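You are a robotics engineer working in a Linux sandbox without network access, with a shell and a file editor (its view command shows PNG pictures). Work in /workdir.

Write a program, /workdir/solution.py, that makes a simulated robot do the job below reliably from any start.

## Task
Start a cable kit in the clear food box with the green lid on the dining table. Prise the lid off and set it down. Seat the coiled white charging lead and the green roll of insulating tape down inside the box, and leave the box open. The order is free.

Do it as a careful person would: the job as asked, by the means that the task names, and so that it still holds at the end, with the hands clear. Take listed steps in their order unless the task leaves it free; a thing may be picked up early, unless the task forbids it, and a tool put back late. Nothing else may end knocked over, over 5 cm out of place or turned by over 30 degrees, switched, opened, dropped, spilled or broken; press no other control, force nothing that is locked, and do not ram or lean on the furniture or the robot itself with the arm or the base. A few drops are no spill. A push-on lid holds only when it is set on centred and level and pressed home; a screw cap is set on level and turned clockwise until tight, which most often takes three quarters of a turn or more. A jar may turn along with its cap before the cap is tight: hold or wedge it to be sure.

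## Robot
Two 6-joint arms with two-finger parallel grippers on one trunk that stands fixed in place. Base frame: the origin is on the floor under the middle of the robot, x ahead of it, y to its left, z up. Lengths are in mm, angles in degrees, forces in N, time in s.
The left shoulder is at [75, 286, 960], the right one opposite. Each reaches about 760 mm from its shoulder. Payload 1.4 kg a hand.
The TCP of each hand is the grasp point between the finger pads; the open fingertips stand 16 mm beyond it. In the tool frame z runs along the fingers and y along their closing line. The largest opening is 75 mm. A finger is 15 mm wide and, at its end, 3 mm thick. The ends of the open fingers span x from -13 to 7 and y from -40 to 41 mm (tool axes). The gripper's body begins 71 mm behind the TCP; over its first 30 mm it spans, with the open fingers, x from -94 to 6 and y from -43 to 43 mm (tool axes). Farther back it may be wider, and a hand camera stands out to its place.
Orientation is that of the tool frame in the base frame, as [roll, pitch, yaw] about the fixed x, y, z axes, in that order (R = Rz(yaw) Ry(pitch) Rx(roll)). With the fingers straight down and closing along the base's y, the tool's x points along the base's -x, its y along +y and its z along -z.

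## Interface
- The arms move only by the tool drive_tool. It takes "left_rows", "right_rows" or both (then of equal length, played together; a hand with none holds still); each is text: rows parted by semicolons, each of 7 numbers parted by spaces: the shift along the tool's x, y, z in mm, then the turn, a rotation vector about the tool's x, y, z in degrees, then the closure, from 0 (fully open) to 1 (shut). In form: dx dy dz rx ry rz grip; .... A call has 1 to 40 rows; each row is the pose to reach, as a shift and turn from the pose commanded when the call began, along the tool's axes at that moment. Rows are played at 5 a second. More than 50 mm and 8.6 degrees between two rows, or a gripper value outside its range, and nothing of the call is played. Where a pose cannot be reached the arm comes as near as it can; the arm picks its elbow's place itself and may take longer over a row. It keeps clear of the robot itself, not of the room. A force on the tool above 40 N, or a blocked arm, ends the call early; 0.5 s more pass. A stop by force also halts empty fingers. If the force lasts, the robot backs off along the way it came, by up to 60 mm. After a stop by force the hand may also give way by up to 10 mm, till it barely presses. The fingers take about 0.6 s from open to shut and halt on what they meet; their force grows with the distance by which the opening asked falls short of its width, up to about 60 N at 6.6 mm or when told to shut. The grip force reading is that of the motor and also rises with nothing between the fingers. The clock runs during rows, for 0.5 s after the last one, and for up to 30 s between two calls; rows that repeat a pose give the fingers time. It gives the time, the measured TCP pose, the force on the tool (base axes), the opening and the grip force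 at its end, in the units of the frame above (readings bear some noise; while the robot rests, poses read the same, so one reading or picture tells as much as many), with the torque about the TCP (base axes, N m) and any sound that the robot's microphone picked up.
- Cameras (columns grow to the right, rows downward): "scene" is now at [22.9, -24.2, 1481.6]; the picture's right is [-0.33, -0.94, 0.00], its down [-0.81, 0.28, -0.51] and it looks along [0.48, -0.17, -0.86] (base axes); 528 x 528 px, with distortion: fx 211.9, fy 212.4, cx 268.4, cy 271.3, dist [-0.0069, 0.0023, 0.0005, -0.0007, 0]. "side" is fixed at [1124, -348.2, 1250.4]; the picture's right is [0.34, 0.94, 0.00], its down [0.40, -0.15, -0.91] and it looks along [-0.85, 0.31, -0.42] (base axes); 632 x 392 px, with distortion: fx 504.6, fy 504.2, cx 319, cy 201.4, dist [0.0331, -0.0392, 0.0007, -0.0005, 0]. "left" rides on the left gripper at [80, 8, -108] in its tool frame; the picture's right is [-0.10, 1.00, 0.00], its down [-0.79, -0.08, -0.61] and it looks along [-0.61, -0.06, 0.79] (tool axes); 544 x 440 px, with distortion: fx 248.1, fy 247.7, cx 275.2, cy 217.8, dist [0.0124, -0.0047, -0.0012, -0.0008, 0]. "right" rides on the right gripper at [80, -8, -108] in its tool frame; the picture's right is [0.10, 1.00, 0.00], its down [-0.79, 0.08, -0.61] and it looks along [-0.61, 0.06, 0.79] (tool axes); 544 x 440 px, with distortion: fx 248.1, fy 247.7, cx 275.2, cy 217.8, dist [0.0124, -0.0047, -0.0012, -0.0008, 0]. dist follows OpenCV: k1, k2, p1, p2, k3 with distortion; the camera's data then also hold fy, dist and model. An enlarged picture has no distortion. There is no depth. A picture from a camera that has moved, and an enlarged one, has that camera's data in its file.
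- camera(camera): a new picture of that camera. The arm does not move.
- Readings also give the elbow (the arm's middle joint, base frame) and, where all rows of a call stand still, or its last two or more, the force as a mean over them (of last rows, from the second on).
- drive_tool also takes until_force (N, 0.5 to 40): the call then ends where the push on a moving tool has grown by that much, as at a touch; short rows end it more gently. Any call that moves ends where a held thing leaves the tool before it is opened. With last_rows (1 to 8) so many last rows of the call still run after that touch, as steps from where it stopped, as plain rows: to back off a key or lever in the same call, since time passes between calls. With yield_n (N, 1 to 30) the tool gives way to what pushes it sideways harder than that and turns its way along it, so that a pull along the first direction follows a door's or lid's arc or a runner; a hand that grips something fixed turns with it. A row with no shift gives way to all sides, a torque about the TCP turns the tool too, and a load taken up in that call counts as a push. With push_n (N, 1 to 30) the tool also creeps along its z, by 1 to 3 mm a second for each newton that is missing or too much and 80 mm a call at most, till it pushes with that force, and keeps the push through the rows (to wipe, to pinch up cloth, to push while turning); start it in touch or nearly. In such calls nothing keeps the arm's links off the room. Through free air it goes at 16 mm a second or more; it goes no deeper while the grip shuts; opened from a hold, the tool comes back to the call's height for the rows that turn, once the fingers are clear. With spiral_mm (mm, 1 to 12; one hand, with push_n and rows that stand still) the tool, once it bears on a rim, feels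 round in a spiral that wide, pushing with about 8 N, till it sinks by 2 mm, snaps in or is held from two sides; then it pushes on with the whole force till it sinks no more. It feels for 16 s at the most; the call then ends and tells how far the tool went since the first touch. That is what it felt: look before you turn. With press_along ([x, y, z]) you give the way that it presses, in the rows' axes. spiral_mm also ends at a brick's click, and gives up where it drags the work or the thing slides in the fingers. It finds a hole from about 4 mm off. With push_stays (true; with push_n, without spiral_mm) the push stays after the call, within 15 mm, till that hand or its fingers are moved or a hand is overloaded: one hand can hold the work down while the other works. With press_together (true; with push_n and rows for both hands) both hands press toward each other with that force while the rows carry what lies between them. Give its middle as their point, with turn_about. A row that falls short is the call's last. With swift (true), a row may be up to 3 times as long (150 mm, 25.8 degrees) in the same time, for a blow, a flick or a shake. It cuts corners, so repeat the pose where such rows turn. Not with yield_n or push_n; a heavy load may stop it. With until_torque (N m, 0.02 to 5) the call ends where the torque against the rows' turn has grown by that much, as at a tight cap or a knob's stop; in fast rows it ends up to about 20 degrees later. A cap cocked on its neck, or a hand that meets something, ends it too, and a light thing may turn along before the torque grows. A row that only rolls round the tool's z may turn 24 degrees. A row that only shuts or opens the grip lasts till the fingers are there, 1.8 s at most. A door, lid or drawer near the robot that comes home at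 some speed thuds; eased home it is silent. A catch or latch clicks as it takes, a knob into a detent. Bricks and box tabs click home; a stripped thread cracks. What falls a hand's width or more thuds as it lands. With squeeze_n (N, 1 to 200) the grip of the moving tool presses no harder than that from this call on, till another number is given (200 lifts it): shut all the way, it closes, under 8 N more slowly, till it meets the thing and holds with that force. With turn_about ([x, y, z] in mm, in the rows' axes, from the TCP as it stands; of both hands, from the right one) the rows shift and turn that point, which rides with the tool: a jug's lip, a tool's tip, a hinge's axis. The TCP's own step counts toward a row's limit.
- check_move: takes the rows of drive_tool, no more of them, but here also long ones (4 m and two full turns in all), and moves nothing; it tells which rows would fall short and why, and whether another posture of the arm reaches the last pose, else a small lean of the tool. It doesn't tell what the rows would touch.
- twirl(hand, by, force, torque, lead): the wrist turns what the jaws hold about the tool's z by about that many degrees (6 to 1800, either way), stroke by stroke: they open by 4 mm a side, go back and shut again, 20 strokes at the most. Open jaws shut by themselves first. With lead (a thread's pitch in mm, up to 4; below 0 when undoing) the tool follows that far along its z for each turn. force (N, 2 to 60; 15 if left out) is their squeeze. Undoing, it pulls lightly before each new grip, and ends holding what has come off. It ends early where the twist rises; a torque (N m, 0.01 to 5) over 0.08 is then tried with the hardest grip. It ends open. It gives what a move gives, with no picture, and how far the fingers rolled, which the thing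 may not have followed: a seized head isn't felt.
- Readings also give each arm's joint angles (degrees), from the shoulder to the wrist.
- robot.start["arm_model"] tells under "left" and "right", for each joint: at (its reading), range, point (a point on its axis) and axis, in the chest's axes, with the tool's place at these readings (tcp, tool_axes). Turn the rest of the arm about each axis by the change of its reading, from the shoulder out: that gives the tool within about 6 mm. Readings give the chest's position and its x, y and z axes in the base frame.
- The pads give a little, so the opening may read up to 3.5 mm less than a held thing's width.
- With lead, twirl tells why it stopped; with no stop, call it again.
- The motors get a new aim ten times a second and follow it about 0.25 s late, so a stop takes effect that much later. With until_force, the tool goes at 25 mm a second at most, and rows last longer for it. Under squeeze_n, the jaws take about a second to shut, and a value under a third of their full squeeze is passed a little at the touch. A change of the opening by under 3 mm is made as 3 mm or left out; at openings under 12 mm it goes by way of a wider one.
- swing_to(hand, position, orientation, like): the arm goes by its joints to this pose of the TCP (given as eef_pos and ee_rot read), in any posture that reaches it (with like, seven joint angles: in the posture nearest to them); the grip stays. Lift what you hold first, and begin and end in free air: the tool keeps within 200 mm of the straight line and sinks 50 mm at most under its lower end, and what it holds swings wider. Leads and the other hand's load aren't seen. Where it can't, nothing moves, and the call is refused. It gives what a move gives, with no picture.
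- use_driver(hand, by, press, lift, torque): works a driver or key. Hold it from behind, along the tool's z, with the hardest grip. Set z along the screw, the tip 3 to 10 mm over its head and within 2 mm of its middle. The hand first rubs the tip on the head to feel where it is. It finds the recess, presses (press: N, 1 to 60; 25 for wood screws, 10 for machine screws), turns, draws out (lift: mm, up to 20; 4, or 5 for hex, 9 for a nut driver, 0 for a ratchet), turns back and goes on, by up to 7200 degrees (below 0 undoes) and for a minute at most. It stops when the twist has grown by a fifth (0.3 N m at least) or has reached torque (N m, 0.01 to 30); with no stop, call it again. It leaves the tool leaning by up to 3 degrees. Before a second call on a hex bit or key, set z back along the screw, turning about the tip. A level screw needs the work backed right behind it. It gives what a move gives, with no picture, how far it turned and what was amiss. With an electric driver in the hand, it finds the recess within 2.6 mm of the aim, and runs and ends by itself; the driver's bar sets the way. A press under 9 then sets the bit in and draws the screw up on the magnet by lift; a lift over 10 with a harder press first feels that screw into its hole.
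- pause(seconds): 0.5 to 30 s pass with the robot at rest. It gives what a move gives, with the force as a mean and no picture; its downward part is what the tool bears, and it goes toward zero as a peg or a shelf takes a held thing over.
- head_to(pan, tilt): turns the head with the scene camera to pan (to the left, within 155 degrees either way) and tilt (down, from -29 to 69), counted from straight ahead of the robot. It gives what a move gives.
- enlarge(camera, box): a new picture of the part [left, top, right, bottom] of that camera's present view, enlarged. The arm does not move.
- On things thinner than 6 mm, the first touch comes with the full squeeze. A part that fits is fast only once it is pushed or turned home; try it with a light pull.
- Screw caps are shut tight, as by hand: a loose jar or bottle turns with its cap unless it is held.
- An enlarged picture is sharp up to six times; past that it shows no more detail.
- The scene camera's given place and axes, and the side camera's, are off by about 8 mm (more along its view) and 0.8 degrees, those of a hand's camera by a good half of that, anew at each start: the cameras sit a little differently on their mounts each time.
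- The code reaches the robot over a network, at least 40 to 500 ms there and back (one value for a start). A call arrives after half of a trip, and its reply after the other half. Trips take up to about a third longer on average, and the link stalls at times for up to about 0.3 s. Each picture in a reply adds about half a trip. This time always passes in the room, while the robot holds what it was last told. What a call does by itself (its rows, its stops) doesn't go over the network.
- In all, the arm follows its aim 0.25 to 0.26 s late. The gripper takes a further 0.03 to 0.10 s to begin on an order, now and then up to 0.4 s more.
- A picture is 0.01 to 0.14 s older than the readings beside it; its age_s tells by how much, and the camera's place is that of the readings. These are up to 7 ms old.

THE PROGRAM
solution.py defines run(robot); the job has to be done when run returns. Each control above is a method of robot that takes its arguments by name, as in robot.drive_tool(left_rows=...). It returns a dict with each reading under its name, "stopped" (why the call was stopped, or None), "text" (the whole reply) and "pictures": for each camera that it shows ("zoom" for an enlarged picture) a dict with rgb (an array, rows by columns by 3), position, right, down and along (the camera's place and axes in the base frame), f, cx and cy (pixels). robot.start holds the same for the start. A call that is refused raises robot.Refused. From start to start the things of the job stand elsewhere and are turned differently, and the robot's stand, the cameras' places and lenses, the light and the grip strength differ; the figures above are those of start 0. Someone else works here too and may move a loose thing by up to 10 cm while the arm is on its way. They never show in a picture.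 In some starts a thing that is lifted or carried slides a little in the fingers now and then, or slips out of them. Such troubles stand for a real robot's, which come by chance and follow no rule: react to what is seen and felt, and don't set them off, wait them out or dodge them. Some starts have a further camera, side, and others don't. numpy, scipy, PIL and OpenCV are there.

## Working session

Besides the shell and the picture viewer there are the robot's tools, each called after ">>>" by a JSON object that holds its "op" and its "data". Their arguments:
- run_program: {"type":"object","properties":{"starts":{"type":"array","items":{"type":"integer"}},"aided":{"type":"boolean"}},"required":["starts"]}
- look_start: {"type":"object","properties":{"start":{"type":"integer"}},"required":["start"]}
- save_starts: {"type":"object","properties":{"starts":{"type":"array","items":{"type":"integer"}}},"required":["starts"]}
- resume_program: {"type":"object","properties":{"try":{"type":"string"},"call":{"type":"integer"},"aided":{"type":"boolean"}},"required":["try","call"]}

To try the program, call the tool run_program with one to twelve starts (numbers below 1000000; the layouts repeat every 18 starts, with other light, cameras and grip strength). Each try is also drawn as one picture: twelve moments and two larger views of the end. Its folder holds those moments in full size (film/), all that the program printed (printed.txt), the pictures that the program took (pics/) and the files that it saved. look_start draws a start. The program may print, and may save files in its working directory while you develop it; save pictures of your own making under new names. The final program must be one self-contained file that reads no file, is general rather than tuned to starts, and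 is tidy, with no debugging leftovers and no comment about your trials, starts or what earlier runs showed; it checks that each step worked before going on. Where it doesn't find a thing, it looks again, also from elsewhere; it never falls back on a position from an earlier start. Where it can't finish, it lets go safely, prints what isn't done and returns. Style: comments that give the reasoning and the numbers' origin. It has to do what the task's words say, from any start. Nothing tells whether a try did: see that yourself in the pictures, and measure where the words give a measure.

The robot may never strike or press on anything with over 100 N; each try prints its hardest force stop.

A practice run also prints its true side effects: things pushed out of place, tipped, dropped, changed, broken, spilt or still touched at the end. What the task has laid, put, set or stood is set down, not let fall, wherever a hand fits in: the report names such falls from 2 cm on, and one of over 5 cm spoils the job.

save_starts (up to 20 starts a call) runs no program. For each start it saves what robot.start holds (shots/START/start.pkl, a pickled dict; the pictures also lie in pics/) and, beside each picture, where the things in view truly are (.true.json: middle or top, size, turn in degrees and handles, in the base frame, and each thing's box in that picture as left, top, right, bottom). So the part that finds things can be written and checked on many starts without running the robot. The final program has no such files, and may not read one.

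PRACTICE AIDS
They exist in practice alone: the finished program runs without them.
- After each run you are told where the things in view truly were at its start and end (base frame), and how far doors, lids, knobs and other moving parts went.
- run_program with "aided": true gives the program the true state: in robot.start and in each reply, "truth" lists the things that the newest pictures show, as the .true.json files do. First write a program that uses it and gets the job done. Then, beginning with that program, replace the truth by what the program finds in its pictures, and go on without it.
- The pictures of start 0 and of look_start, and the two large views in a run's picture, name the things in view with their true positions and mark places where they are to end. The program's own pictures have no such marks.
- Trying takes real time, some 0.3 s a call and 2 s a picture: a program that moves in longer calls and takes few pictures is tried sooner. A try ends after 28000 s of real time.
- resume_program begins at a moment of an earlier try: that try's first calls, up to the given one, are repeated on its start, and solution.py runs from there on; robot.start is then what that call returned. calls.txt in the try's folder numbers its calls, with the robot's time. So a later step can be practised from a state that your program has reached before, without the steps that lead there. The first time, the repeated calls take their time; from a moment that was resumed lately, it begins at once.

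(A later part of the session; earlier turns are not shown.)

```bash
cd /workdir/src; cat 48_scene.py 50_prise.py
```

```text
# ---------------------------------------------------------------- what lies where

FLOOR = 4.0  # the box's floor over the table
ITEMS = COIL, TAPE  # in the order of packing: the wide grip on the lead needs the box empty


class Scene:
    """The poses of box, lid and items, as the head last saw them."""

    def __init__(self, body, lid):
        self.body = body
        self.poses = {LID_KIND: lid}
        self.covered, self.sealed = True, True
        # Colour does not tell the table from the wooden floor, so nothing is put nearer to the
        # robot than the box has shown the table to reach.
        self.nearest = placed(lid, LID)[:, 0].min() - 20
        self.whole = None

    def survey(self):
        stand_back(self.body)
        self.whole = self.body.look()
        self.see_lid()
        if not self.covered:
            self.poses[BOX] = self.search(BOX)
        for kind in ITEMS:
            self.poses[kind] = self.search(kind)

    def see_lid(self):
        table = self.body.table
        seen = find_lid(self.body, self.whole, (table + SHUT_HEIGHT, table + LID_THICK))
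        if seen is None:
            raise Trouble("the green lid is nowhere to be seen")
        lid = self.poses[LID_KIND] = seen[0]
        self.covered = lid[0][2] > table + 40
        if self.covered:
            self.poses[BOX] = lying(*lid[0][:2], table + BOX.height, yaw_of(lid))

    def search(self, kind):
        """Looks where a thing last was, then at whatever is like it on the table, then from the sides."""
        body, top = self.body, self.body.table + kind.height

        def places():
            if kind in self.poses:
                yield self.poses[kind][0], 120
            for _, rough in spot(self.whole, kind, WORK_MIDDLE + top * UP, 480):
                yield rough[0], 30

        for place, reach in places():
            place = np.r_[place[:2], top]
            view = body.look_closely(self.whole, place, reach + 1.5 * kind.a)
            pose = locate(view, kind, place, reach)
            if pose is not None and kind in ITEMS and self.in_box(pose):
                pose = locate(view, kind, pose[0] + FLOOR * UP, 10) or pose
            if pose is not None:
                return pose
        middle = np.r_[self.poses[BOX][0][:2], top]
        for ahead, arm in itertools.product((40, -40), body.arms):
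            body.go({arm: viewing(arm, middle + [ahead, 90 * arm.sign, 0], -50 * arm.sign, 60, 340)}, 40)
            pose = locate(body.look(arm), kind, middle + [0, 90 * arm.sign, 0], 260)
            stand_back(body, [arm])
            if pose is not None:
                return pose
        raise Trouble(f"the {kind.name} is nowhere to be seen")

    def in_box(self, pose):
        return not self.covered and BOX.outside(within(self.poses[BOX], pose[0])) < -15

    def holds(self, kind):
        return kind in self.poses and self.in_box(self.poses[kind])

    def others(self, *kinds):
        return {kind: pose for kind, pose in self.poses.items() if kind not in kinds}

    def confirm_box(self):
        """Looks past the arms at the open box, just before a hand goes into it."""
        box = self.poses[BOX]
        view = self.body.look_closely(self.whole, box[0] - 35 * UP, 170)
        seen, share = fit_edges(view, BOX, box, [4, 4, 0.5, 0.3, 0.3, 4])
        if share < 0.4 or length(seen[0] - box[0]) > 5:
            raise Trouble("the box is not where it was seen")

    def bare(self, points):
        """Whether the table shows its wood under all these points. Sunlit wood is burnt out."""
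        points = points * [1, 1, 0] + self.body.table * UP
        if points[:, 0].min() < self.nearest or not self.whole.shows(points).all():
            return False
        columns, rows = self.whole.pixels(points).astype(int).T
        r, g, b = self.whole.rgb[rows, columns].astype(float).T
        wood = (r > 0.6 * np.median(r)) & (g > 0.5 * r) & (g < 1.03 * r) & ((b < 0.85 * r) | (r > 235))
        for kind, pose in self.poses.items():  # known things are kept clear of by their poses
            outline = cv2.convexHull(self.whole.pixels(placed(pose, kind.shape)).astype(np.float32))
            wood[~wood] = [cv2.pointPolygonTest(outline, (float(u), float(v)), True) > -2
                           for u, v in zip(columns[~wood], rows[~wood])]
        return wood.mean() > 0.97


# ---------------------------------------------------------------- prising the lid

# The box is too light to stay down when its lid is lifted, and too wide for a hand. So one hand,
# the spreader, sets its lower fingertip on the wall and its upper one under the lid's skirt, and
# opens. The other hand backs the lid from the far side, which gives the lower tip its friction.
# They work near a corner: there the clamp strains the seal too, and the skirt lifts more easily.
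SKIRT = 5.0  # how far the lid stands out over the wall
SPREAD_GAP = 10.0  # the opening at which the spreader comes in
TIP_CORNER = np.array([7.0, 0.0, 16.0])  # the fingertips' corner on the camera's side
# The spreader's heading into the wall and its pitch. The lower tip grips only while the fingers
# meet the wall at about 45 degrees; the flatter slant has the hand's rail just clear of the table.
SLANTS = (51, 19), (56, 25)
LEAD = 7.5  # the lower tip is nearer by this angle, a little over the wall's taper, so it alone bears
PLACE = -0.46  # the upper tip's place in half lengths of the side: there the corner's bend begins
BACKING_POINT = np.array([-20.0, 0.0, 1.0])  # on the fingers' slanted edges
BACKING_PITCH = 42.0  # sets these edges upright
# The clamp's force and the spreader's opening, step by step. An arm blocks from about 28 N on.
PRISING = [(4, 10), (8, 10)] + [(force, gap) for force in (12, 15, 19, 24) for gap in (10, 10, 17, 24)]


def facing(lid):
    """The lid's frame, turned by quarters till its x points ahead, and its half sizes along x and y."""
    quarters = round(yaw_of(lid) / 90)
    return (lid[0], lid[1] @ turn(UP * -90 * quarters)), *((LID_B, LID_A) if quarters % 2 else (LID_A, LID_B))


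def edge_frame(lid, sign, place):
    """The frame on the left (+1) or right edge of the lid's top, with its x along the edge."""
    frame, a, b = facing(lid)
    y, y_before = b * (1 - abs(np.array([place, place - 0.1])) ** SQUARENESS) ** (1 / SQUARENESS)
    return chain(frame, lying(place * a, sign * y, 0, heading_of([0.1 * a, sign * (y - y_before)])))


def spreader_axes(sign, heading, pitch):
    """Tool axes at the left (+1) or right wall, rolled so that the lower tip leads."""
    z = aim(-heading * sign, pitch)[:, 2]
    inward = np.array([0, -sign, 0.0])
    across = inward - z * (z @ inward)
    along_wall = unit(np.cross(z, across))
    along_wall *= -np.sign(along_wall[2])
    lean = np.arcsin(np.sin(np.radians(LEAD)) / length(across))
    down = along_wall * np.cos(lean) + unit(across) * np.sin(lean)
    return np.c_[np.cross(down * sign, z), down * sign, z]


def spreader_pose(arm, lid, slant, out=0, up=0):
    """The pose that has the upper fingertip at the wall, 2 mm under the skirt."""
    axes = spreader_axes(arm.sign, *slant)
    tip = np.array([0, arm.sign * (out - SKIRT), up - LID_THICK - 2])
    return chain(edge_frame(lid, arm.sign, PLACE),
                 (tip - axes @ (TIP_CORNER - [0, arm.sign * (SPREAD_GAP / 2 + 3), 0]), axes))


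def backer_pose(arm, lid, out=0, up=0):
    """The pose that has both open fingers on the lid's edge, the outer one facing the spreader."""
    frame, a, b = facing(lid)
    axes = aim(-90 * arm.sign, BACKING_PITCH)
    edge = np.array([33 - 0.6 * a, arm.sign * (b + out), up - 3])
    return chain(frame, (edge - axes @ BACKING_POINT, axes))


def lid_from_hand(body, arm, lid):
    """The lid's pose as one hand sees it nearby, which takes out what calibration leaves over."""
    fit = fit_green(body.look(arm), LID, lid, [4] * 3 + [1.5] * 3, arm.pose[0])
    if fit is None or length(fit[0][0] - lid[0]) > 20:
        raise Trouble("the lid is not where it was seen")
    return fit[0]


def spreading_ways(body, lid):
    """The hands, places and slants that are in reach, each with the points that the hand sweeps."""
    ways = {}
    for arm, slant in itertools.product(body.arms, SLANTS):
        poses = [spreader_pose(arm, lid, slant, out) for out in (0, 12, 25)]
        backer = body.other(arm)
        if arm.reaches(poses[0]) and backer.reaches(backer_pose(backer, lid)):
            ways[arm, slant] = np.concatenate([placed(pose, hand_points(arm, 26)) for pose in poses])
    return ways


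def prise(body, lid, spreader, slant):
    """One go at the lid. True if the seal was heard to pop."""
    backer = body.other(spreader)
    seen = lid

    def stand(out, up=0):
        return {spreader: spreader_pose(spreader, seen, slant, out, up),
                backer: backer_pose(backer, lid, out, up)}

    spreader.gap_command, backer.gap_command = SPREAD_GAP, 66
    body.go(stand(50, 70), 40)
    for out, up in ((25, 25), (12, 0)):
        seen = lid_from_hand(body, spreader, seen)
        body.go(stand(out, up), 15, exact=True)
    seen = lid_from_hand(body, spreader, seen)
    body.go(stand(2), 5, exact=True)
    touch, trim = stand(-1), {spreader: 0, backer: 0}
    inward = facing(lid)[0][1][:, 1] * -spreader.sign
    lower_tip = TIP_CORNER + [0, spreader.sign * (SPREAD_GAP / 2 + 3), 0]

    def clamp(push):
        # The spreader pushes square to the wall, which leans by 6 degrees. The backer bears higher
        # up, and leans down a little to keep the box from tipping.
        body.ease({spreader: spreader.pressing(touch[spreader], (inward + UP / 10) * push, lower_tip) + trim[spreader],
                   backer: backer.pressing(touch[backer], -(inward + UP / 5) * push, BACKING_POINT) + trim[backer]})

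    body.sounds = ""
    try:
        for force, gap in PRISING:
            spreader.gap_command = gap
            clamp(force)
            if "pop" in body.sounds:
                break
            if gap == SPREAD_GAP:  # all but the give along the push is made up for
                for arm, (p, R) in touch.items():
                    trim[arm] = trim[arm] + arm.angles((p + inward * ((arm.pose[0] - p) @ inward), R)) - arm.q
    finally:
        if "pop" in body.sounds:  # lets the lid down on the rim again
            spreader.gap_command = SPREAD_GAP
        body.ease({arm: arm.angles(pose) for arm, pose in stand(0, 2).items()}, rows=8)
        body.go(stand(20, 4), 6)
        body.go(stand(45, 50), 20)
    return "pop" in body.sounds
```

```bash
cd /workdir/src; cat 55_lid.py 70_run.py; cat 90_debug.py x20.py
```

```text
# ---------------------------------------------------------------- moving the lid

# The loose lid is pinched where it stands out over the wall, with the hand nearly level.
PINCH_GAP = 26.0
PINCH_PITCH = 5.0
LAYING_PITCH = 15.0  # keeps the hand's rail off the table while the lid's far edge is on it


def pinch_pose(arm, lid, heading, out=0, up=0):
    """The pose with the lid's edge between the fingers. The lower tip goes 2 mm beyond the wall:
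    the box yields, and so the finger is surely as far under the skirt as it can be."""
    frame, _, half = facing(lid)
    axes = aim(-heading * arm.sign, PINCH_PITCH, -90 * arm.sign)
    tip = np.array([-half * np.cos(np.radians(heading)), arm.sign * (half - SKIRT - 2 + out), up - LID_THICK / 2])
    return chain(frame, (tip - axes @ [0, 0, 16], axes))


def laying_pose(arm, held, place, heading, table):
    """The pose that has the held lid's middle over a place and its far edge on the table."""
    axes = aim(heading, LAYING_PITCH, -90 * arm.sign)
    lid = chain((np.zeros(3), axes), held)
    return np.r_[place[:2] - lid[0][:2], table - placed(lid, LID)[:, 2].min()], axes


def laying_place(scene, arm, held):
    """The nearest bare place for the lid and the heading for the hand, with a cost; or None."""
    body, box, things = scene.body, scene.poses[BOX], scene.others(BOX, LID_KIND)
    places = []
    for ahead, aside, heading in itertools.product(range(-20, 241, 20), range(0, 381, 20), (80, 60, 40)):
        place = box[0] + [ahead, aside * arm.sign, 0]
        places.append((np.hypot(ahead, aside) + (80 - heading), place, -heading * arm.sign))
    hand = hand_points(arm, 36)
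    for cost, place, heading in sorted(places, key=lambda place: place[0]):
        pose = laying_pose(arm, held, place, heading, body.table)
        outline = placed(chain(pose, held), LID[::3]) * [1, 1, 0] + UP * body.table
        flat = lying(*place[:2], 0, yaw_of(chain(pose, held)))
        if any(LID_KIND.outside(within(flat, thing[0])) < 0 for thing in things.values()):
            continue
        back = pose[0] - 30 * level(heading) - 16 * UP, pose[1]
        if (room_for(outline, {BOX: box}) > 25 and room_for(outline, things) > 35
                and room_for(np.r_[placed(pose, hand), placed(back, hand)], {BOX: box, **things}) > 12
                and scene.bare(placed(flat, np.r_[LID[:72:2] * 1.3, LID[:72:4] * 0.7]))
                and arm.reaches(pose) and arm.reaches(back)):
            return cost, place, heading
    return None


def held_lid(body, arm, expected):
    """The lid's pose in the hand, as its camera sees it; in doubt, the pose last seen."""
    if arm.gap < 3:
        raise Trouble("the lid is not in the hand")
    fit = fit_green(body.look(arm), LID, chain(arm.pose, expected), [4] * 3 + [6] * 3, arm.pose[0])
    return (within(arm.pose, fit[0][0]), arm.pose[1].T @ fit[0][1]) if fit else expected


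def lay_lid(body, arm, held, place, heading):
    """Carries the lid level to a place and lays it down, its far edge first."""
    pose = laying_pose(arm, held, place, heading, body.table)
    body.go({arm: (np.r_[pose[0][:2], arm.pose[0][2]], aim(heading, PINCH_PITCH, -90 * arm.sign))}, 15)
    body.go({arm: (pose[0] + 20 * UP, pose[1])}, 12)
    held = held_lid(body, arm, held)
    pose = laying_pose(arm, held, place, heading, body.table - 1)
    body.creep(arm, pose, 4)
    # The near edge sinks with the lower finger, till that is just over the table.
    spare = placed(pose, hand_points(arm, 36))[:, 2].min() - body.table - 4
    for gap in (18, 27, 36):
        arm.gap_command = gap
        body.creep(arm, (pose[0] - UP * spare * (gap - 9) / 27, pose[1]), 3)
    body.shift(arm, -25 * level(heading), speed=6)


def take_lid_off(scene):
    body, lid, things = scene.body, scene.poses[LID_KIND], scene.others(BOX, LID_KIND)
    plans = []
    for arm in body.arms:
        heading = next((h for h in (90, 86, 82, 78, 74) if all(
            arm.reaches(pinch_pose(arm, lid, h, out, up)) for out, up in ((0, 0), (30, 0), (0, 30)))), None)
        if heading:
            pose = pinch_pose(arm, lid, heading)
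            flat = pose[0], aim(-heading * arm.sign, 0, -90 * arm.sign)  # the lid lines up with the pads
            held = within(flat, lid[0]), flat[1].T @ lid[1]
            laying = laying_place(scene, arm, held)
            room = room_for(placed(pinch_pose(arm, lid, heading, 15), hand_points(arm, PINCH_GAP)), things)
            if laying:
                plans.append((laying[0] + 10 * (90 - heading) - 10 * min(room, 15), arm, heading, held, laying[1:]))
    if not plans:
        raise Trouble("there is no room for the lid")
    _, arm, heading, held, laying = min(plans, key=lambda plan: plan[0])
    arm.gap_command = PINCH_GAP
    body.go({arm: pinch_pose(arm, lid, heading, 50, 60)})
    for out, up in ((30, 25), (14, 0)):
        lid = lid_from_hand(body, arm, lid)
        body.go({arm: pinch_pose(arm, lid, heading, out, up)}, 15, exact=True)
    lid = lid_from_hand(body, arm, lid)
    body.go({arm: pinch_pose(arm, lid, heading)}, 4, exact=True)
    body.grip({arm: 0})
    try:
        if arm.gap >= 3:
            body.go({arm: pinch_pose(arm, lid, heading, 2, 40)}, 5)
        lay_lid(body, arm, held_lid(body, arm, held), *laying)
    except Trouble:
        if arm.gap < 3 or arm.gap_command:
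            body.grip({arm: PINCH_GAP})
        else:  # still in the hand: back onto the box
            body.shift(arm, (lid[0][2] + 40 - arm.pose[0][2]) * UP, speed=8)
            for up in (40, 2):
                body.go({arm: pinch_pose(arm, lid, heading, 2, up)}, 8)
            body.grip({arm: PINCH_GAP})
        body.shift(arm, -30 * level(heading_of(arm.pose[1][:, 2])), speed=6)
        raise


# ---------------------------------------------------------------- the job

MOST_STEPS = 14  # five steps do it if all goes well


def work_on_seal(scene, tries):
    """Prises the lid, or first slides away what lies in the spreader's way."""
    body, lid = scene.body, scene.poses[LID_KIND]
    items = scene.others(BOX, LID_KIND)
    ways = spreading_ways(body, lid)
    if not ways:
        raise Trouble("the box is out of reach")
    # A way that has failed gives place to the next, and the flatter slant is the surer one.
    way = min(ways, key=lambda way: 3 * tries[way] + SLANTS.index(way[1]) + 2 * (room_for(ways[way], items) < 10))
    for kind, pose in items.items():
        if kind.room(pose, ways[way]) < 10:
            return move_aside(scene, kind, lambda pose: kind.room(pose, ways[way]) > 15)
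    tries[way] += 1
    if not prise(body, lid, *way):
        raise Trouble("the lid's seal has not given")
    scene.sealed = False


def left_to_do(scene):
    jobs = ["take the lid off"] if scene is None or scene.covered else []
    return jobs + [f"seat the {kind.name}" for kind in ITEMS if scene is None or not scene.holds(kind)]


def run(robot):
    body, scene, tries = Body(robot), None, collections.Counter()
    for _ in range(MOST_STEPS):
        try:
            if scene is None:
                scene = Scene(body, calibrate(body))
            # Every step begins with a new look, which is also the check of the step before it.
            scene.survey()
            if not left_to_do(scene):
                print("The lid is off, and the lead and the tape lie in the open box.")
                return
            if not scene.covered:
                work_on_item(scene, next(kind for kind in ITEMS if not scene.holds(kind)), tries)
            elif scene.sealed:
                work_on_seal(scene, tries)
            else:
                take_lid_off(scene)
        except (Trouble, robot.Refused) as trouble:
            print(f"Looking again: {trouble}.")
    print("Not done:", ", ".join(left_to_do(scene)))
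# ---- debug layer
import pickle,sys,time
np.set_printoptions(precision=1,suppress=True,linewidth=170)
class Dbg: last=None; truth=None; n=0; verbose=True; log=[]; body=None; snaps={}
def thing(n):
    t=[t for t in Dbg.truth if t['name']==n and 'centre' in t and t['centre'][0]<790]
    return t[0] if t else Dbg.known.get(n)
Dbg.known={}; Dbg.said={}
def tr():
    if not Dbg.truth: return ''
    o=[]
    for n,k in (('food box','box'),('lid','lid'),('coiled charging lead','coil'),('insulating tape','tape')):
        t=thing(n)
        if t:
            s=f"{k} {[int(round(v)) for v in t['centre']]} y{t['yaw']:.0f} t{t['tilt']}"
            if Dbg.said.get(k)!=s: o.append(s)
            Dbg.said[k]=s; Dbg.known[n]=t
    return ' | '.join(o)
_call=Body.call
def call(self,name,**a):
    r=_call(self,name,**a); Dbg.n+=1; Dbg.body=self; Dbg.last=r if 'left_eef_pos' in r else Dbg.last
    if r.get('truth'): Dbg.truth=r['truth']
    t=tr()
    if name=='drive_tool' and (Dbg.verbose or (t and Dbg.verbose is not None) or r.get('heard') or r['stopped']):
        s=' ; '.join(f"{arm.side[0]} {arm.pose[0]} F{np.array(r[arm.side+'_wrist_force']).round().astype(int)} g{arm.gap:.0f}" for arm in self.arms if arm.side+'_rows' in a)
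        print(f'[{Dbg.n}]',s,r['stopped'] or '',r.get('heard') or '',t)
    elif t and Dbg.verbose is not None: print(f'[{Dbg.n}]',name,t)
    if 'short' in r['text'] or 'reach' in r['text']: print('   TEXT',r['text'][:300])
    if Dbg.n-1 in Dbg.snaps or True:
        pass
    return r
Body.call=call
def state(b): return dict(table=b.table,head=b.head_error.copy(),arms=[(a.offset.copy(),a.mount.copy(),a.command.copy(),a.gap_command) for a in b.arms])
_play=Body.play
def play(self,*a,**k):
    r=_play(self,*a,**k); Dbg.snaps[Dbg.n]=state(self); return r
Body.play=play
_look=Body.look
def look(self,arm=None,box=None):
    v=_look(self,arm,box); v.n=Dbg.n; Dbg.snaps[Dbg.n]=state(self)
    Dbg.log.append(dict(n=Dbg.n,side=arm and arm.side,box=box,rgb=cv2.imencode('.png',v.rgb)[1],matrix=v.matrix,dist=v.distortion,pose=v.pose,hand=arm and arm.pose,gap=arm and arm.gap,
        truth={n:thing(n) for n in ('food box','lid','coiled charging lead','insulating tape')} if Dbg.truth else None,tag=sys._getframe(2 if sys._getframe(1).f_code.co_name=='look_closely' else 1).f_code.co_name,table=self.table))
    return v
Body.look=look
_fit=fit_green
def fit_green(view,shape,guess,spread,pivot=None):
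    f=_fit(view,shape,guess,spread,pivot)
    if Dbg.verbose:
        if f: print('   fit',getattr(view,'n',''),view.arm and view.arm.side[0],len(f[1]),f[0][0],'d',f[0][0]-guess[0],'rot',turn_of(f[0][1]),*(('tool',within(f[0],view.arm.pose[0]),'y',(f[0][1].T@view.arm.pose[1][:,1]*100).round()) if view.arm else ()))
        else: print('   fit',getattr(view,'n',''),'NONE')
    return f
_adjust=adjust
def adjust(body,lid,s):
    t=time.process_time(); r=_adjust(body,lid,s); print('adjust',len(s),r[0][0],round(yaw_of(r[0]),1),'worst %.2f'%r[1],body.left.offset,body.right.offset,body.head_error,body.left.mount,body.right.mount,'%.1fs'%(time.process_time()-t)); return r
def side(body,X,w=90):
    p=Dbg.start['pictures']['side']; d=np.array(X,float)-p['position']; z=d@p['along']; u,v=p['cx']+p['f']*(d@p['right'])/z,p['cy']+p['f']*(d@p['down'])/z
    h=w*392/632; u=np.clip(u,w,632-w); v=np.clip(v,h,392-h)
    body.call('enlarge',camera='side',box=[int(u-w),int(v-h),int(u+w),int(v+h)])
def begin(robot,resume=None):
    Dbg.truth=robot.start.get('truth'); Dbg.start=robot.start
    if resume:
        run,n=resume; st,snaps=pickle.load(open(f'/workdir/runs/{run}/state.pkl','rb')); Dbg.start=st
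        class R: start={**st,**{k:v for k,v in robot.start.items() if k not in('arm_model','chest position','chest axes')}}
        body=Body(R); body.robot=robot; s=snaps[max(k for k in snaps if k<=n)]; Dbg.n=n; Dbg.snaps={k:v for k,v in snaps.items() if k<=n}
        body.table=s['table']; body.head_error=s['head']
        for a,(o,m,c,g) in zip(body.arms,s['arms']): a.offset,a.mount,a.command,a.gap_command=o,m,c,g
    else: body=Body(robot)
    print(tr()); return body
def finish():
    st=dict(Dbg.start); st['pictures']={k:{a:b for a,b in p.items() if a!='rgb'} for k,p in st['pictures'].items()}
    pickle.dump((st,Dbg.snaps),open('state.pkl','wb')); pickle.dump(Dbg.log,open('views.pkl','wb'))
def true_pose(n,dz=0):
    t=thing(n); return lying(*(np.array(t['centre'],float)+[0,0,dz]),t['yaw']+90*('lead' in n))
def snap(body,arm):
    if 'side' in Dbg.start['pictures'] and Dbg.snaps_on: side(body,arm.pose[0]+arm.pose[1][:,2]*50,110)
Dbg.snap=staticmethod(snap); Dbg.snaps_on=True
def true_things():
    return {TAPE:true_pose('insulating tape',9.5),COIL:true_pose('coiled charging lead',11)}
def true_things_cal(body,shift):
    t=true_things(); return {TAPE:(t[TAPE][0]+shift,t[TAPE][1]),Kind('c',52,52,22):(t[COIL][0]+shift,t[COIL][1])}
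def probe(body,S,lid):
    if not Dbg.probing: return
    f=(_fit(body.look(S),LID,lid,[8]*3+[4]*3,S.pose[0]) or (lid,))[0]; d=np.array([0,S.sign*(S.gap/2+3),0])
    u,l=within(f,placed(S.pose,TIP_CORNER-d)),within(f,placed(S.pose,TIP_CORNER+d)); z=f[1].T@S.pose[1]
    print(f"   g{S.gap:.1f} G{Dbg.last[S.side+'_grasp_force']} up {u[0]:.0f},{abs(u[1]):.1f},{u[2]:.1f} low {l[0]:.1f},{abs(l[1]):.1f},{l[2]:.1f} lead {np.degrees(np.arcsin(-z[1,1])):.1f} nz {abs(z[1,2]):.2f} p {np.degrees(np.arcsin(-z[2,2])):.0f} z{S.pose[0][2]:.0f}",np.array(Dbg.last[S.side+'_wrist_force']).round().astype(int),np.array(Dbg.last[body.other(S).side+'_wrist_force']).round().astype(int),f"y{thing('food box')['yaw']:.0f},{thing('lid')['yaw']:.0f} t{thing('food box')['tilt']},{thing('lid')['tilt']}" if Dbg.truth else '',body.sounds)
Dbg.probe=staticmethod(probe); Dbg.probing=True
# full job with tracing
def traced(name,fmt=None):
    f=globals()[name]
    def g(*a,**k):
        t=time.process_time(); s=Dbg.n
        show=lambda x: x.side if isinstance(x,Arm) else x.name if isinstance(x,Kind) else '('+' '.join(map(show,x))+')' if isinstance(x,tuple) else str(x.round()) if isinstance(x,np.ndarray) and x.ndim==1 else f'{x:.0f}' if isinstance(x,(float,int,np.floating,np.integer)) else ''
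        print(f'>> [{s}]',name,*map(show,a)); r=f(*a,**k); print(f'<< [{Dbg.n}]',name,show(r),tr()); return r
    globals()[name]=g
for n in ('prise','take_lid_off','pack','slide'): traced(n)
_survey=Scene.survey
def survey(self):
    Dbg.scene=self; _survey(self); Dbg.scenes[Dbg.n]=dict(poses={k.name:p for k,p in self.poses.items()},covered=self.covered,sealed=self.sealed,nearest=self.nearest)
    print(f'[{Dbg.n}] SEEN',' '.join(f'{k.name} {p[0].round().astype(int)} {wrapped(yaw_of(p),180):.0f}' for k,p in self.poses.items()))
Scene.survey=survey; Dbg.scenes={}
_fe=fit_edges
def fit_edges(view,kind,guess,spread,reach=10):
    p,s=_fe(view,kind,guess,spread,reach); Dbg.fits.append((view.n,kind.name,guess,p,s))
    if s<0.55: print(f'   fit {view.n} {kind.name} {s:.2f}',p[0]-guess[0])
    return p,s
Dbg.fits=[]
_run=run; _Body=Body; _cm=calibrate_mounts; _cal=calibrate; _Scene=Scene
RESUME=None
def run(robot):
    global Body,calibrate_mounts,calibrate,Scene
    body=begin(robot,RESUME); Dbg.verbose=None
    Body=lambda r: body
    if RESUME:
        scenes=pickle.load(open(f'/workdir/runs/{RESUME[0]}/scenes.pkl','rb'))[0]; Dbg.scenes={k:v for k,v in scenes.items() if k<=RESUME[1]}; st=scenes[min(k for k in scenes if k>=RESUME[1])]
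        calibrate=lambda b:st['poses']['lid']
        def Scene(b,l):
            s=_Scene(b,l); s.poses={k:st['poses'][k.name] for k in (LID_KIND,BOX,COIL,TAPE)}; s.covered,s.sealed,s.nearest=st['covered'],st['sealed'],st['nearest']; return s
    try: _run(robot)
    finally: finish(); pickle.dump((Dbg.scenes,Dbg.fits),open('scenes.pkl','wb'))
```

```bash
cd /workdir/src; cat 60_items.py
```

```text
# ---------------------------------------------------------------- moving the items

# The lead is gripped from outside across its narrow side. The tape is gripped by its wall, with one
# finger in the hole: that keeps the hand slim enough for the corner that the lead leaves free.
OPENING = {COIL: WIDEST, TAPE: 34.0}
HELD_WIDTH = {COIL: 66.0, TAPE: 15.0}
ASIDE = {COIL: 0.0, TAPE: 22.0}  # from the middle between the fingers to the item's middle
HEADINGS = range(-105, 106, 15)
PITCHES = 68, 60, 52, 44, 36  # the steeper, the more room in the box; the flatter, the more reach
CARRYING = BOX.height + 22  # how far an item is lifted
CLEAR = 7.0  # what calibration and friction leave over is about 4 mm

# A way to set an item into the box. It passes the rim at `entry`, well clear of the walls, and lower
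# down moves over to `place`, snug at a wall: if it meets the wall, the light box just gives way.
Seat = collections.namedtuple("Seat", "worth arm entry place heading pitch aside")


def grip_pose(kind, place, heading, pitch, aside, up=0):
    """The pose at an item with its top at a place, which has the fingertips 5 mm over the ground."""
    axes = aim(heading, pitch)
    return place + up * UP - axes @ [-4.5, aside, 25 - kind.height], axes


def awkwardness(arm, place, heading):
    """How far a heading lies from the arm's own, in degrees."""
    return abs(heading - heading_of(place - arm.points[0]))


def hand_fits(scene, arm, kind, pose, gap):
    """Whether a hand reaches a pose at an item and can come straight down to it."""
    points, box = placed(pose, hand_points(arm, gap)), scene.poses[BOX]
    if scene.in_box(pose):
        room = min(room_inside(box, points), room_for(points, scene.others(kind, BOX)))
    else:
        room = room_for(points, scene.others(kind))
    return room > CLEAR and arm.reaches(pose) and arm.reaches((pose[0] + 30 * UP, pose[1]))


def picking_heading(scene, arm, kind, pose, pitch, aside, toward):
    """The heading at which an item can be gripped and then turned to another heading, or None."""
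    if kind is COIL:
        headings = [wrapped(yaw_of(pose) + half) + slant for slant in (0, 12, -12) for half in (0, 180)]
    else:
        headings = sorted(HEADINGS, key=lambda h: awkwardness(arm, pose[0], h) + abs(h - toward))
    return next((h for h in headings if abs(h) < 115 and abs(h - toward) < 160 and hand_fits(
        scene, arm, kind, grip_pose(kind, pose[0], h, pitch, aside), OPENING[kind])), None)


def seats(scene, kind, under=None):
    """The seats for an item on the box's floor, or else on the item `under`, the best first. A seat
    is worth as much as it leaves room, between the items and for passing the rim."""
    box = scene.poses[BOX]
    other, = set(ITEMS) - {kind}
    beside = {thing: pose for thing, pose in scene.others(kind, BOX).items() if not scene.holds(thing)}
    top = kind.height + FLOOR - BOX.height + (under.height if under else 0)
    grid = placed(box, [(x, y, top) for x in range(-50, 51, 2) for y in range(-28, 29, 2)])
    corners = sorted(placed(box, list(itertools.product((-48, 48), (-24, 24), [top]))), key=lambda p: p[0])

    def gaps(places, own):
        if under:
            return 12 - np.linalg.norm((places - scene.poses[under][0])[:, :2], axis=1)
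        if scene.holds(other):
            return other.room(scene.poses[other], places[:, None] + own)
        # The item still to come goes into a near corner, where the arms reach down most steeply.
        return np.max([np.linalg.norm(places[:, None] + own - corner, axis=2).min(1) - other.b
                       for corner in corners[:2]], 0)

    ways = []
    for heading in HEADINGS:
        own = placed(lying(0, 0, 0, heading), kind.shape[::3])
        places = grid[(room_inside(box, grid[:, None] + own) > 0) & (gaps(grid, own) > 2)]
        for pitch, aside in itertools.product(PITCHES if len(places) else (), {ASIDE[kind], -ASIDE[kind]}):
            hand = placed(grip_pose(kind, 0, heading, pitch, aside), hand_points(scene.body.left, HELD_WIDTH[kind] + 8))
            hand = hand[hand[:, 2] + top < 5]
            room = gaps(places, own)
            if scene.holds(other) and not under:
                room = np.minimum(room, gaps(places, hand[hand[:, 2] < 12]))
            room[room_inside(box, places[:, None] + hand) < 0] = 0
            place = places[room.argmax()]
            if room.max() <= 2 or room_for(place + hand, beside) < CLEAR:
                continue
            inward = -np.sign(within(box, place)) * list(itertools.product(range(0, 21, 4), (0, 4, 8, 12), [0]))
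            entries = place + inward @ box[1].T
            passing = np.minimum(room_inside(box, entries[:, None] + own * [1, 1, 0] - (top + 15) * UP),
                                 room_inside(box, entries[:, None] + hand) + 4).clip(max=11)
            best = np.argmax(passing - np.linalg.norm(inward, axis=1) / 10)
            worth = min(room.max(), 16) + passing[best] + pitch / 8
            ways += [Seat(worth - awkwardness(arm, place, heading) / 60, arm, entries[best], place, heading, pitch, aside)
                     for arm in scene.body.arms if arm.reaches(grip_pose(kind, place, heading, pitch, aside))]
    return sorted(ways, key=lambda seat: -seat.worth)


def packing_way(scene, kind, pose, ways):
    """The best of the good seats that the item can be picked up for, with the heading and pitch of
    that. Pitches 8 degrees apart still do: the item's high edge then settles by a centimetre."""
    tried = set()
    choices = [(seat.worth - 3 * flatter, seat, seat.pitch - 8 * flatter) for seat in ways for flatter in (0, 1)]
    for worth, seat, pitch in sorted(choices, key=lambda choice: -choice[0]):
        key = seat.arm, pitch, seat.aside, seat.heading > 0
        if worth > ways[0].worth - 8 and key not in tried:
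            tried.add(key)
            heading = picking_heading(scene, seat.arm, kind, pose, pitch, seat.aside, seat.heading)
            if heading is not None:
                return seat, heading, pitch
    return None


def close_in(scene, arm, kind, heading, pitch, aside):
    """Brings a hand to just over an item, by its own camera. Gives the item's pose."""
    body, pose = scene.body, scene.poses[kind]
    body.go({arm: grip_pose(kind, pose[0], heading, pitch, aside, CARRYING + 25)}, 40)
    for up in (70, kind.height + 12, kind.height + 6):
        body.creep(arm, grip_pose(kind, pose[0], heading, pitch, aside, up), 12)
        seen = locate(body.look(arm), kind, pose[0], 20, [yaw_of(pose)])
        if seen is None or length(seen[0] - pose[0]) > 18:
            raise Trouble(f"the {kind.name} is not where it was seen")
        pose = seen
    return pose


def has_hold(arm, kind):
    return abs(arm.gap - HELD_WIDTH[kind]) < 7


def held_item(body, arm, kind, expected):
    """An item's pose in the hand, in which it may have slid. Where its outline does not stand out
    from what is behind it, the pose last seen is kept."""
    if not has_hold(arm, kind):
        raise Trouble(f"the {kind.name} is not in the hand")
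    pose, share = fit_edges(body.look(arm), kind, chain(arm.pose, expected), [3, 3, 3, 4, 4, 6])
    return (within(arm.pose, pose[0]), arm.pose[1].T @ pose[1]) if share > 0.65 else expected


def setting_pose(kind, held, axes, place, up):
    """The pose with these axes that has a held item that far over where its top is at a place."""
    points = placed(chain((np.zeros(3), axes), held), kind.shape)
    return place + up * UP - np.r_[points[:, :2].mean(0), points[:, 2].min() + kind.height], axes


def let_go(body, arm, kind):
    """Opens just enough and draws the hand straight up."""
    body.grip({arm: min(HELD_WIDTH[kind] + 9, WIDEST)})
    body.creep(arm, (arm.pose[0] + 30 * UP, arm.pose[1]), 8)
    body.shift(arm, (body.table + CARRYING + 35 - arm.pose[0][2]) * UP, speed=15)


def lower_into_box(scene, kind, seat, held):
    body, arm, axes = scene.body, seat.arm, aim(seat.heading, seat.pitch)
    ground = seat.place[2] - kind.height - body.table
    body.go({arm: setting_pose(kind, held, axes, seat.entry, CARRYING - ground)}, 20)
    held = held_item(body, arm, kind, held)
    scene.confirm_box()
    for place, height in ((seat.entry, BOX.height + 8), (seat.entry, 45), (seat.place, 36)):
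        if body.creep(arm, setting_pose(kind, held, axes, place, height - ground), 8) > 14:
            raise Trouble(f"the {kind.name} does not pass the box's rim")
        if not has_hold(arm, kind):
            raise Trouble(f"the {kind.name} is not in the hand")
    # An item that comes to rest on the other one stays 2 cm short. It is then tried a little farther.
    for farther in (0, 7):
        place = seat.place + farther * level(heading_of(seat.place - scene.poses[BOX][0]))
        if farther:
            body.creep(arm, setting_pose(kind, held, axes, place, 36 - ground))
        if body.creep(arm, setting_pose(kind, held, axes, place, -2), 4) < 14:
            return
    raise NoSeat(f"the {kind.name} does not go down into its seat")


def pack(scene, kind, seat, heading, pitch):
    """Picks an item up at that heading and pitch, and sets it into the box."""
    body, arm = scene.body, seat.arm
    arm.gap_command = OPENING[kind]
    pose = close_in(scene, arm, kind, heading, pitch, seat.aside)
    over, grip = (grip_pose(kind, pose[0], heading, pitch, seat.aside, up) for up in (kind.height + 2, 0))
    body.creep(arm, over)
    if body.creep(arm, grip) > 7:
        raise Trouble(f"a finger came down on the {kind.name}")
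    held = within(arm.pose, pose[0]), arm.pose[1].T @ pose[1]
    body.grip({arm: 0}, 40)
    try:
        if has_hold(arm, kind):
            body.go({arm: (grip[0] + 25 * UP, grip[1])}, 8)
        held = held_item(body, arm, kind, held)
        body.go({arm: (grip[0] + CARRYING * UP, grip[1])}, 15)
        lower_into_box(scene, kind, seat, held)
        scene.poses[kind] = lying(*seat.place, seat.heading)
    except Trouble:
        if has_hold(arm, kind):  # back to where it lay, which is known to be free
            body.shift(arm, (grip[0][2] + CARRYING - arm.pose[0][2]) * UP, speed=12)
            body.go({arm: (grip[0] + CARRYING * UP, grip[1])}, 20)
            for up in (20, -2):
                body.creep(arm, setting_pose(kind, held, grip[1], pose[0], up), 8)
        raise
    finally:
        let_go(body, arm, kind)


def sliding_way(scene, kind, goal):
    """The arm, heading and pitch with which shut fingers can draw an item to a place, or None."""
    start = scene.poses[kind][0]
    ways = itertools.product(scene.body.arms, HEADINGS, PITCHES)
    for arm, heading, pitch in sorted(ways, key=lambda way: awkwardness(way[0], start, way[1]) + abs(
            way[2] - 64) + length(start - way[0].points[0]) / 4):
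        if all(hand_fits(scene, arm, kind, grip_pose(kind, place, heading, pitch, 0), 0)
               for place in np.linspace(start, goal, 4)):
            return arm, heading, pitch
    return None


def slide(scene, kind, goal, arm, heading, pitch):
    """Sets shut fingers into the middle of an item, where they catch or bear on it, and draws it."""
    body = scene.body
    arm.gap_command = 0
    start = close_in(scene, arm, kind, heading, pitch, 0)[0]
    body.creep(arm, grip_pose(kind, start, heading, pitch, 0, kind.height - 13))
    body.creep(arm, (arm.pose[0] + (goal - start) * [1, 1, 0], arm.pose[1]), 8)
    body.go({arm: (arm.pose[0] + 25 * UP, arm.pose[1])}, 8)
    body.shift(arm, 80 * UP, speed=20)
    scene.poses[kind] = goal, scene.poses[kind][1]


def move_aside(scene, kind, suits):
    """Slides an item over the table to the nearest pose that suits."""
    start, axes = scene.poses[kind]
    others, outline = scene.others(kind), kind.shape[::4] @ axes.T
    least = min(room_for(start + outline, others) - 1, 12)
    for shift in sorted(itertools.product(range(-240, 241, 20), repeat=2), key=length)[1:]:
        # It is drawn 15 mm farther than it has to, as it lags behind the fingers.
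        enough, goal = (start + np.r_[shift, 0] * (1 + more / length(shift)) for more in (0, 15))
        if (room_for(goal + outline, others) > 20
                and all(room_for(place + outline, others) > least for place in np.linspace(start, goal, 12))
                and scene.bare(goal + outline * 1.3) and suits((enough, axes)) and suits((goal, axes))):
            way = sliding_way(scene, kind, goal)
            if way:
                return slide(scene, kind, goal, *way)
    raise Trouble(f"there is no room to move the {kind.name}")


def work_on_item(scene, kind, tries):
    """The next step toward having an item in the box."""
    other, = set(ITEMS) - {kind}
    ways = seats(scene, kind)
    if scene.holds(other) and (not ways or tries[kind] >= 2):
        # The first item lies in the way. It is seated anew, and failing that the second goes on top.
        again = not tries["reseat"] and packing_way(scene, other, scene.poses[other], seats(scene, other))
        if again:
            tries["reseat"], tries[kind] = 1, 0
            return pack(scene, other, *again)
        ways = seats(scene, kind, other)
    if not ways:
        raise Trouble(f"no hand reaches into the box with the {kind.name}")
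    plan = packing_way(scene, kind, scene.poses[kind], ways)
    if not plan:
        return move_aside(scene, kind, lambda pose: packing_way(scene, kind, pose, ways))
    try:
        pack(scene, kind, *plan)
    except NoSeat:
        tries[kind] += 1
        raise
```

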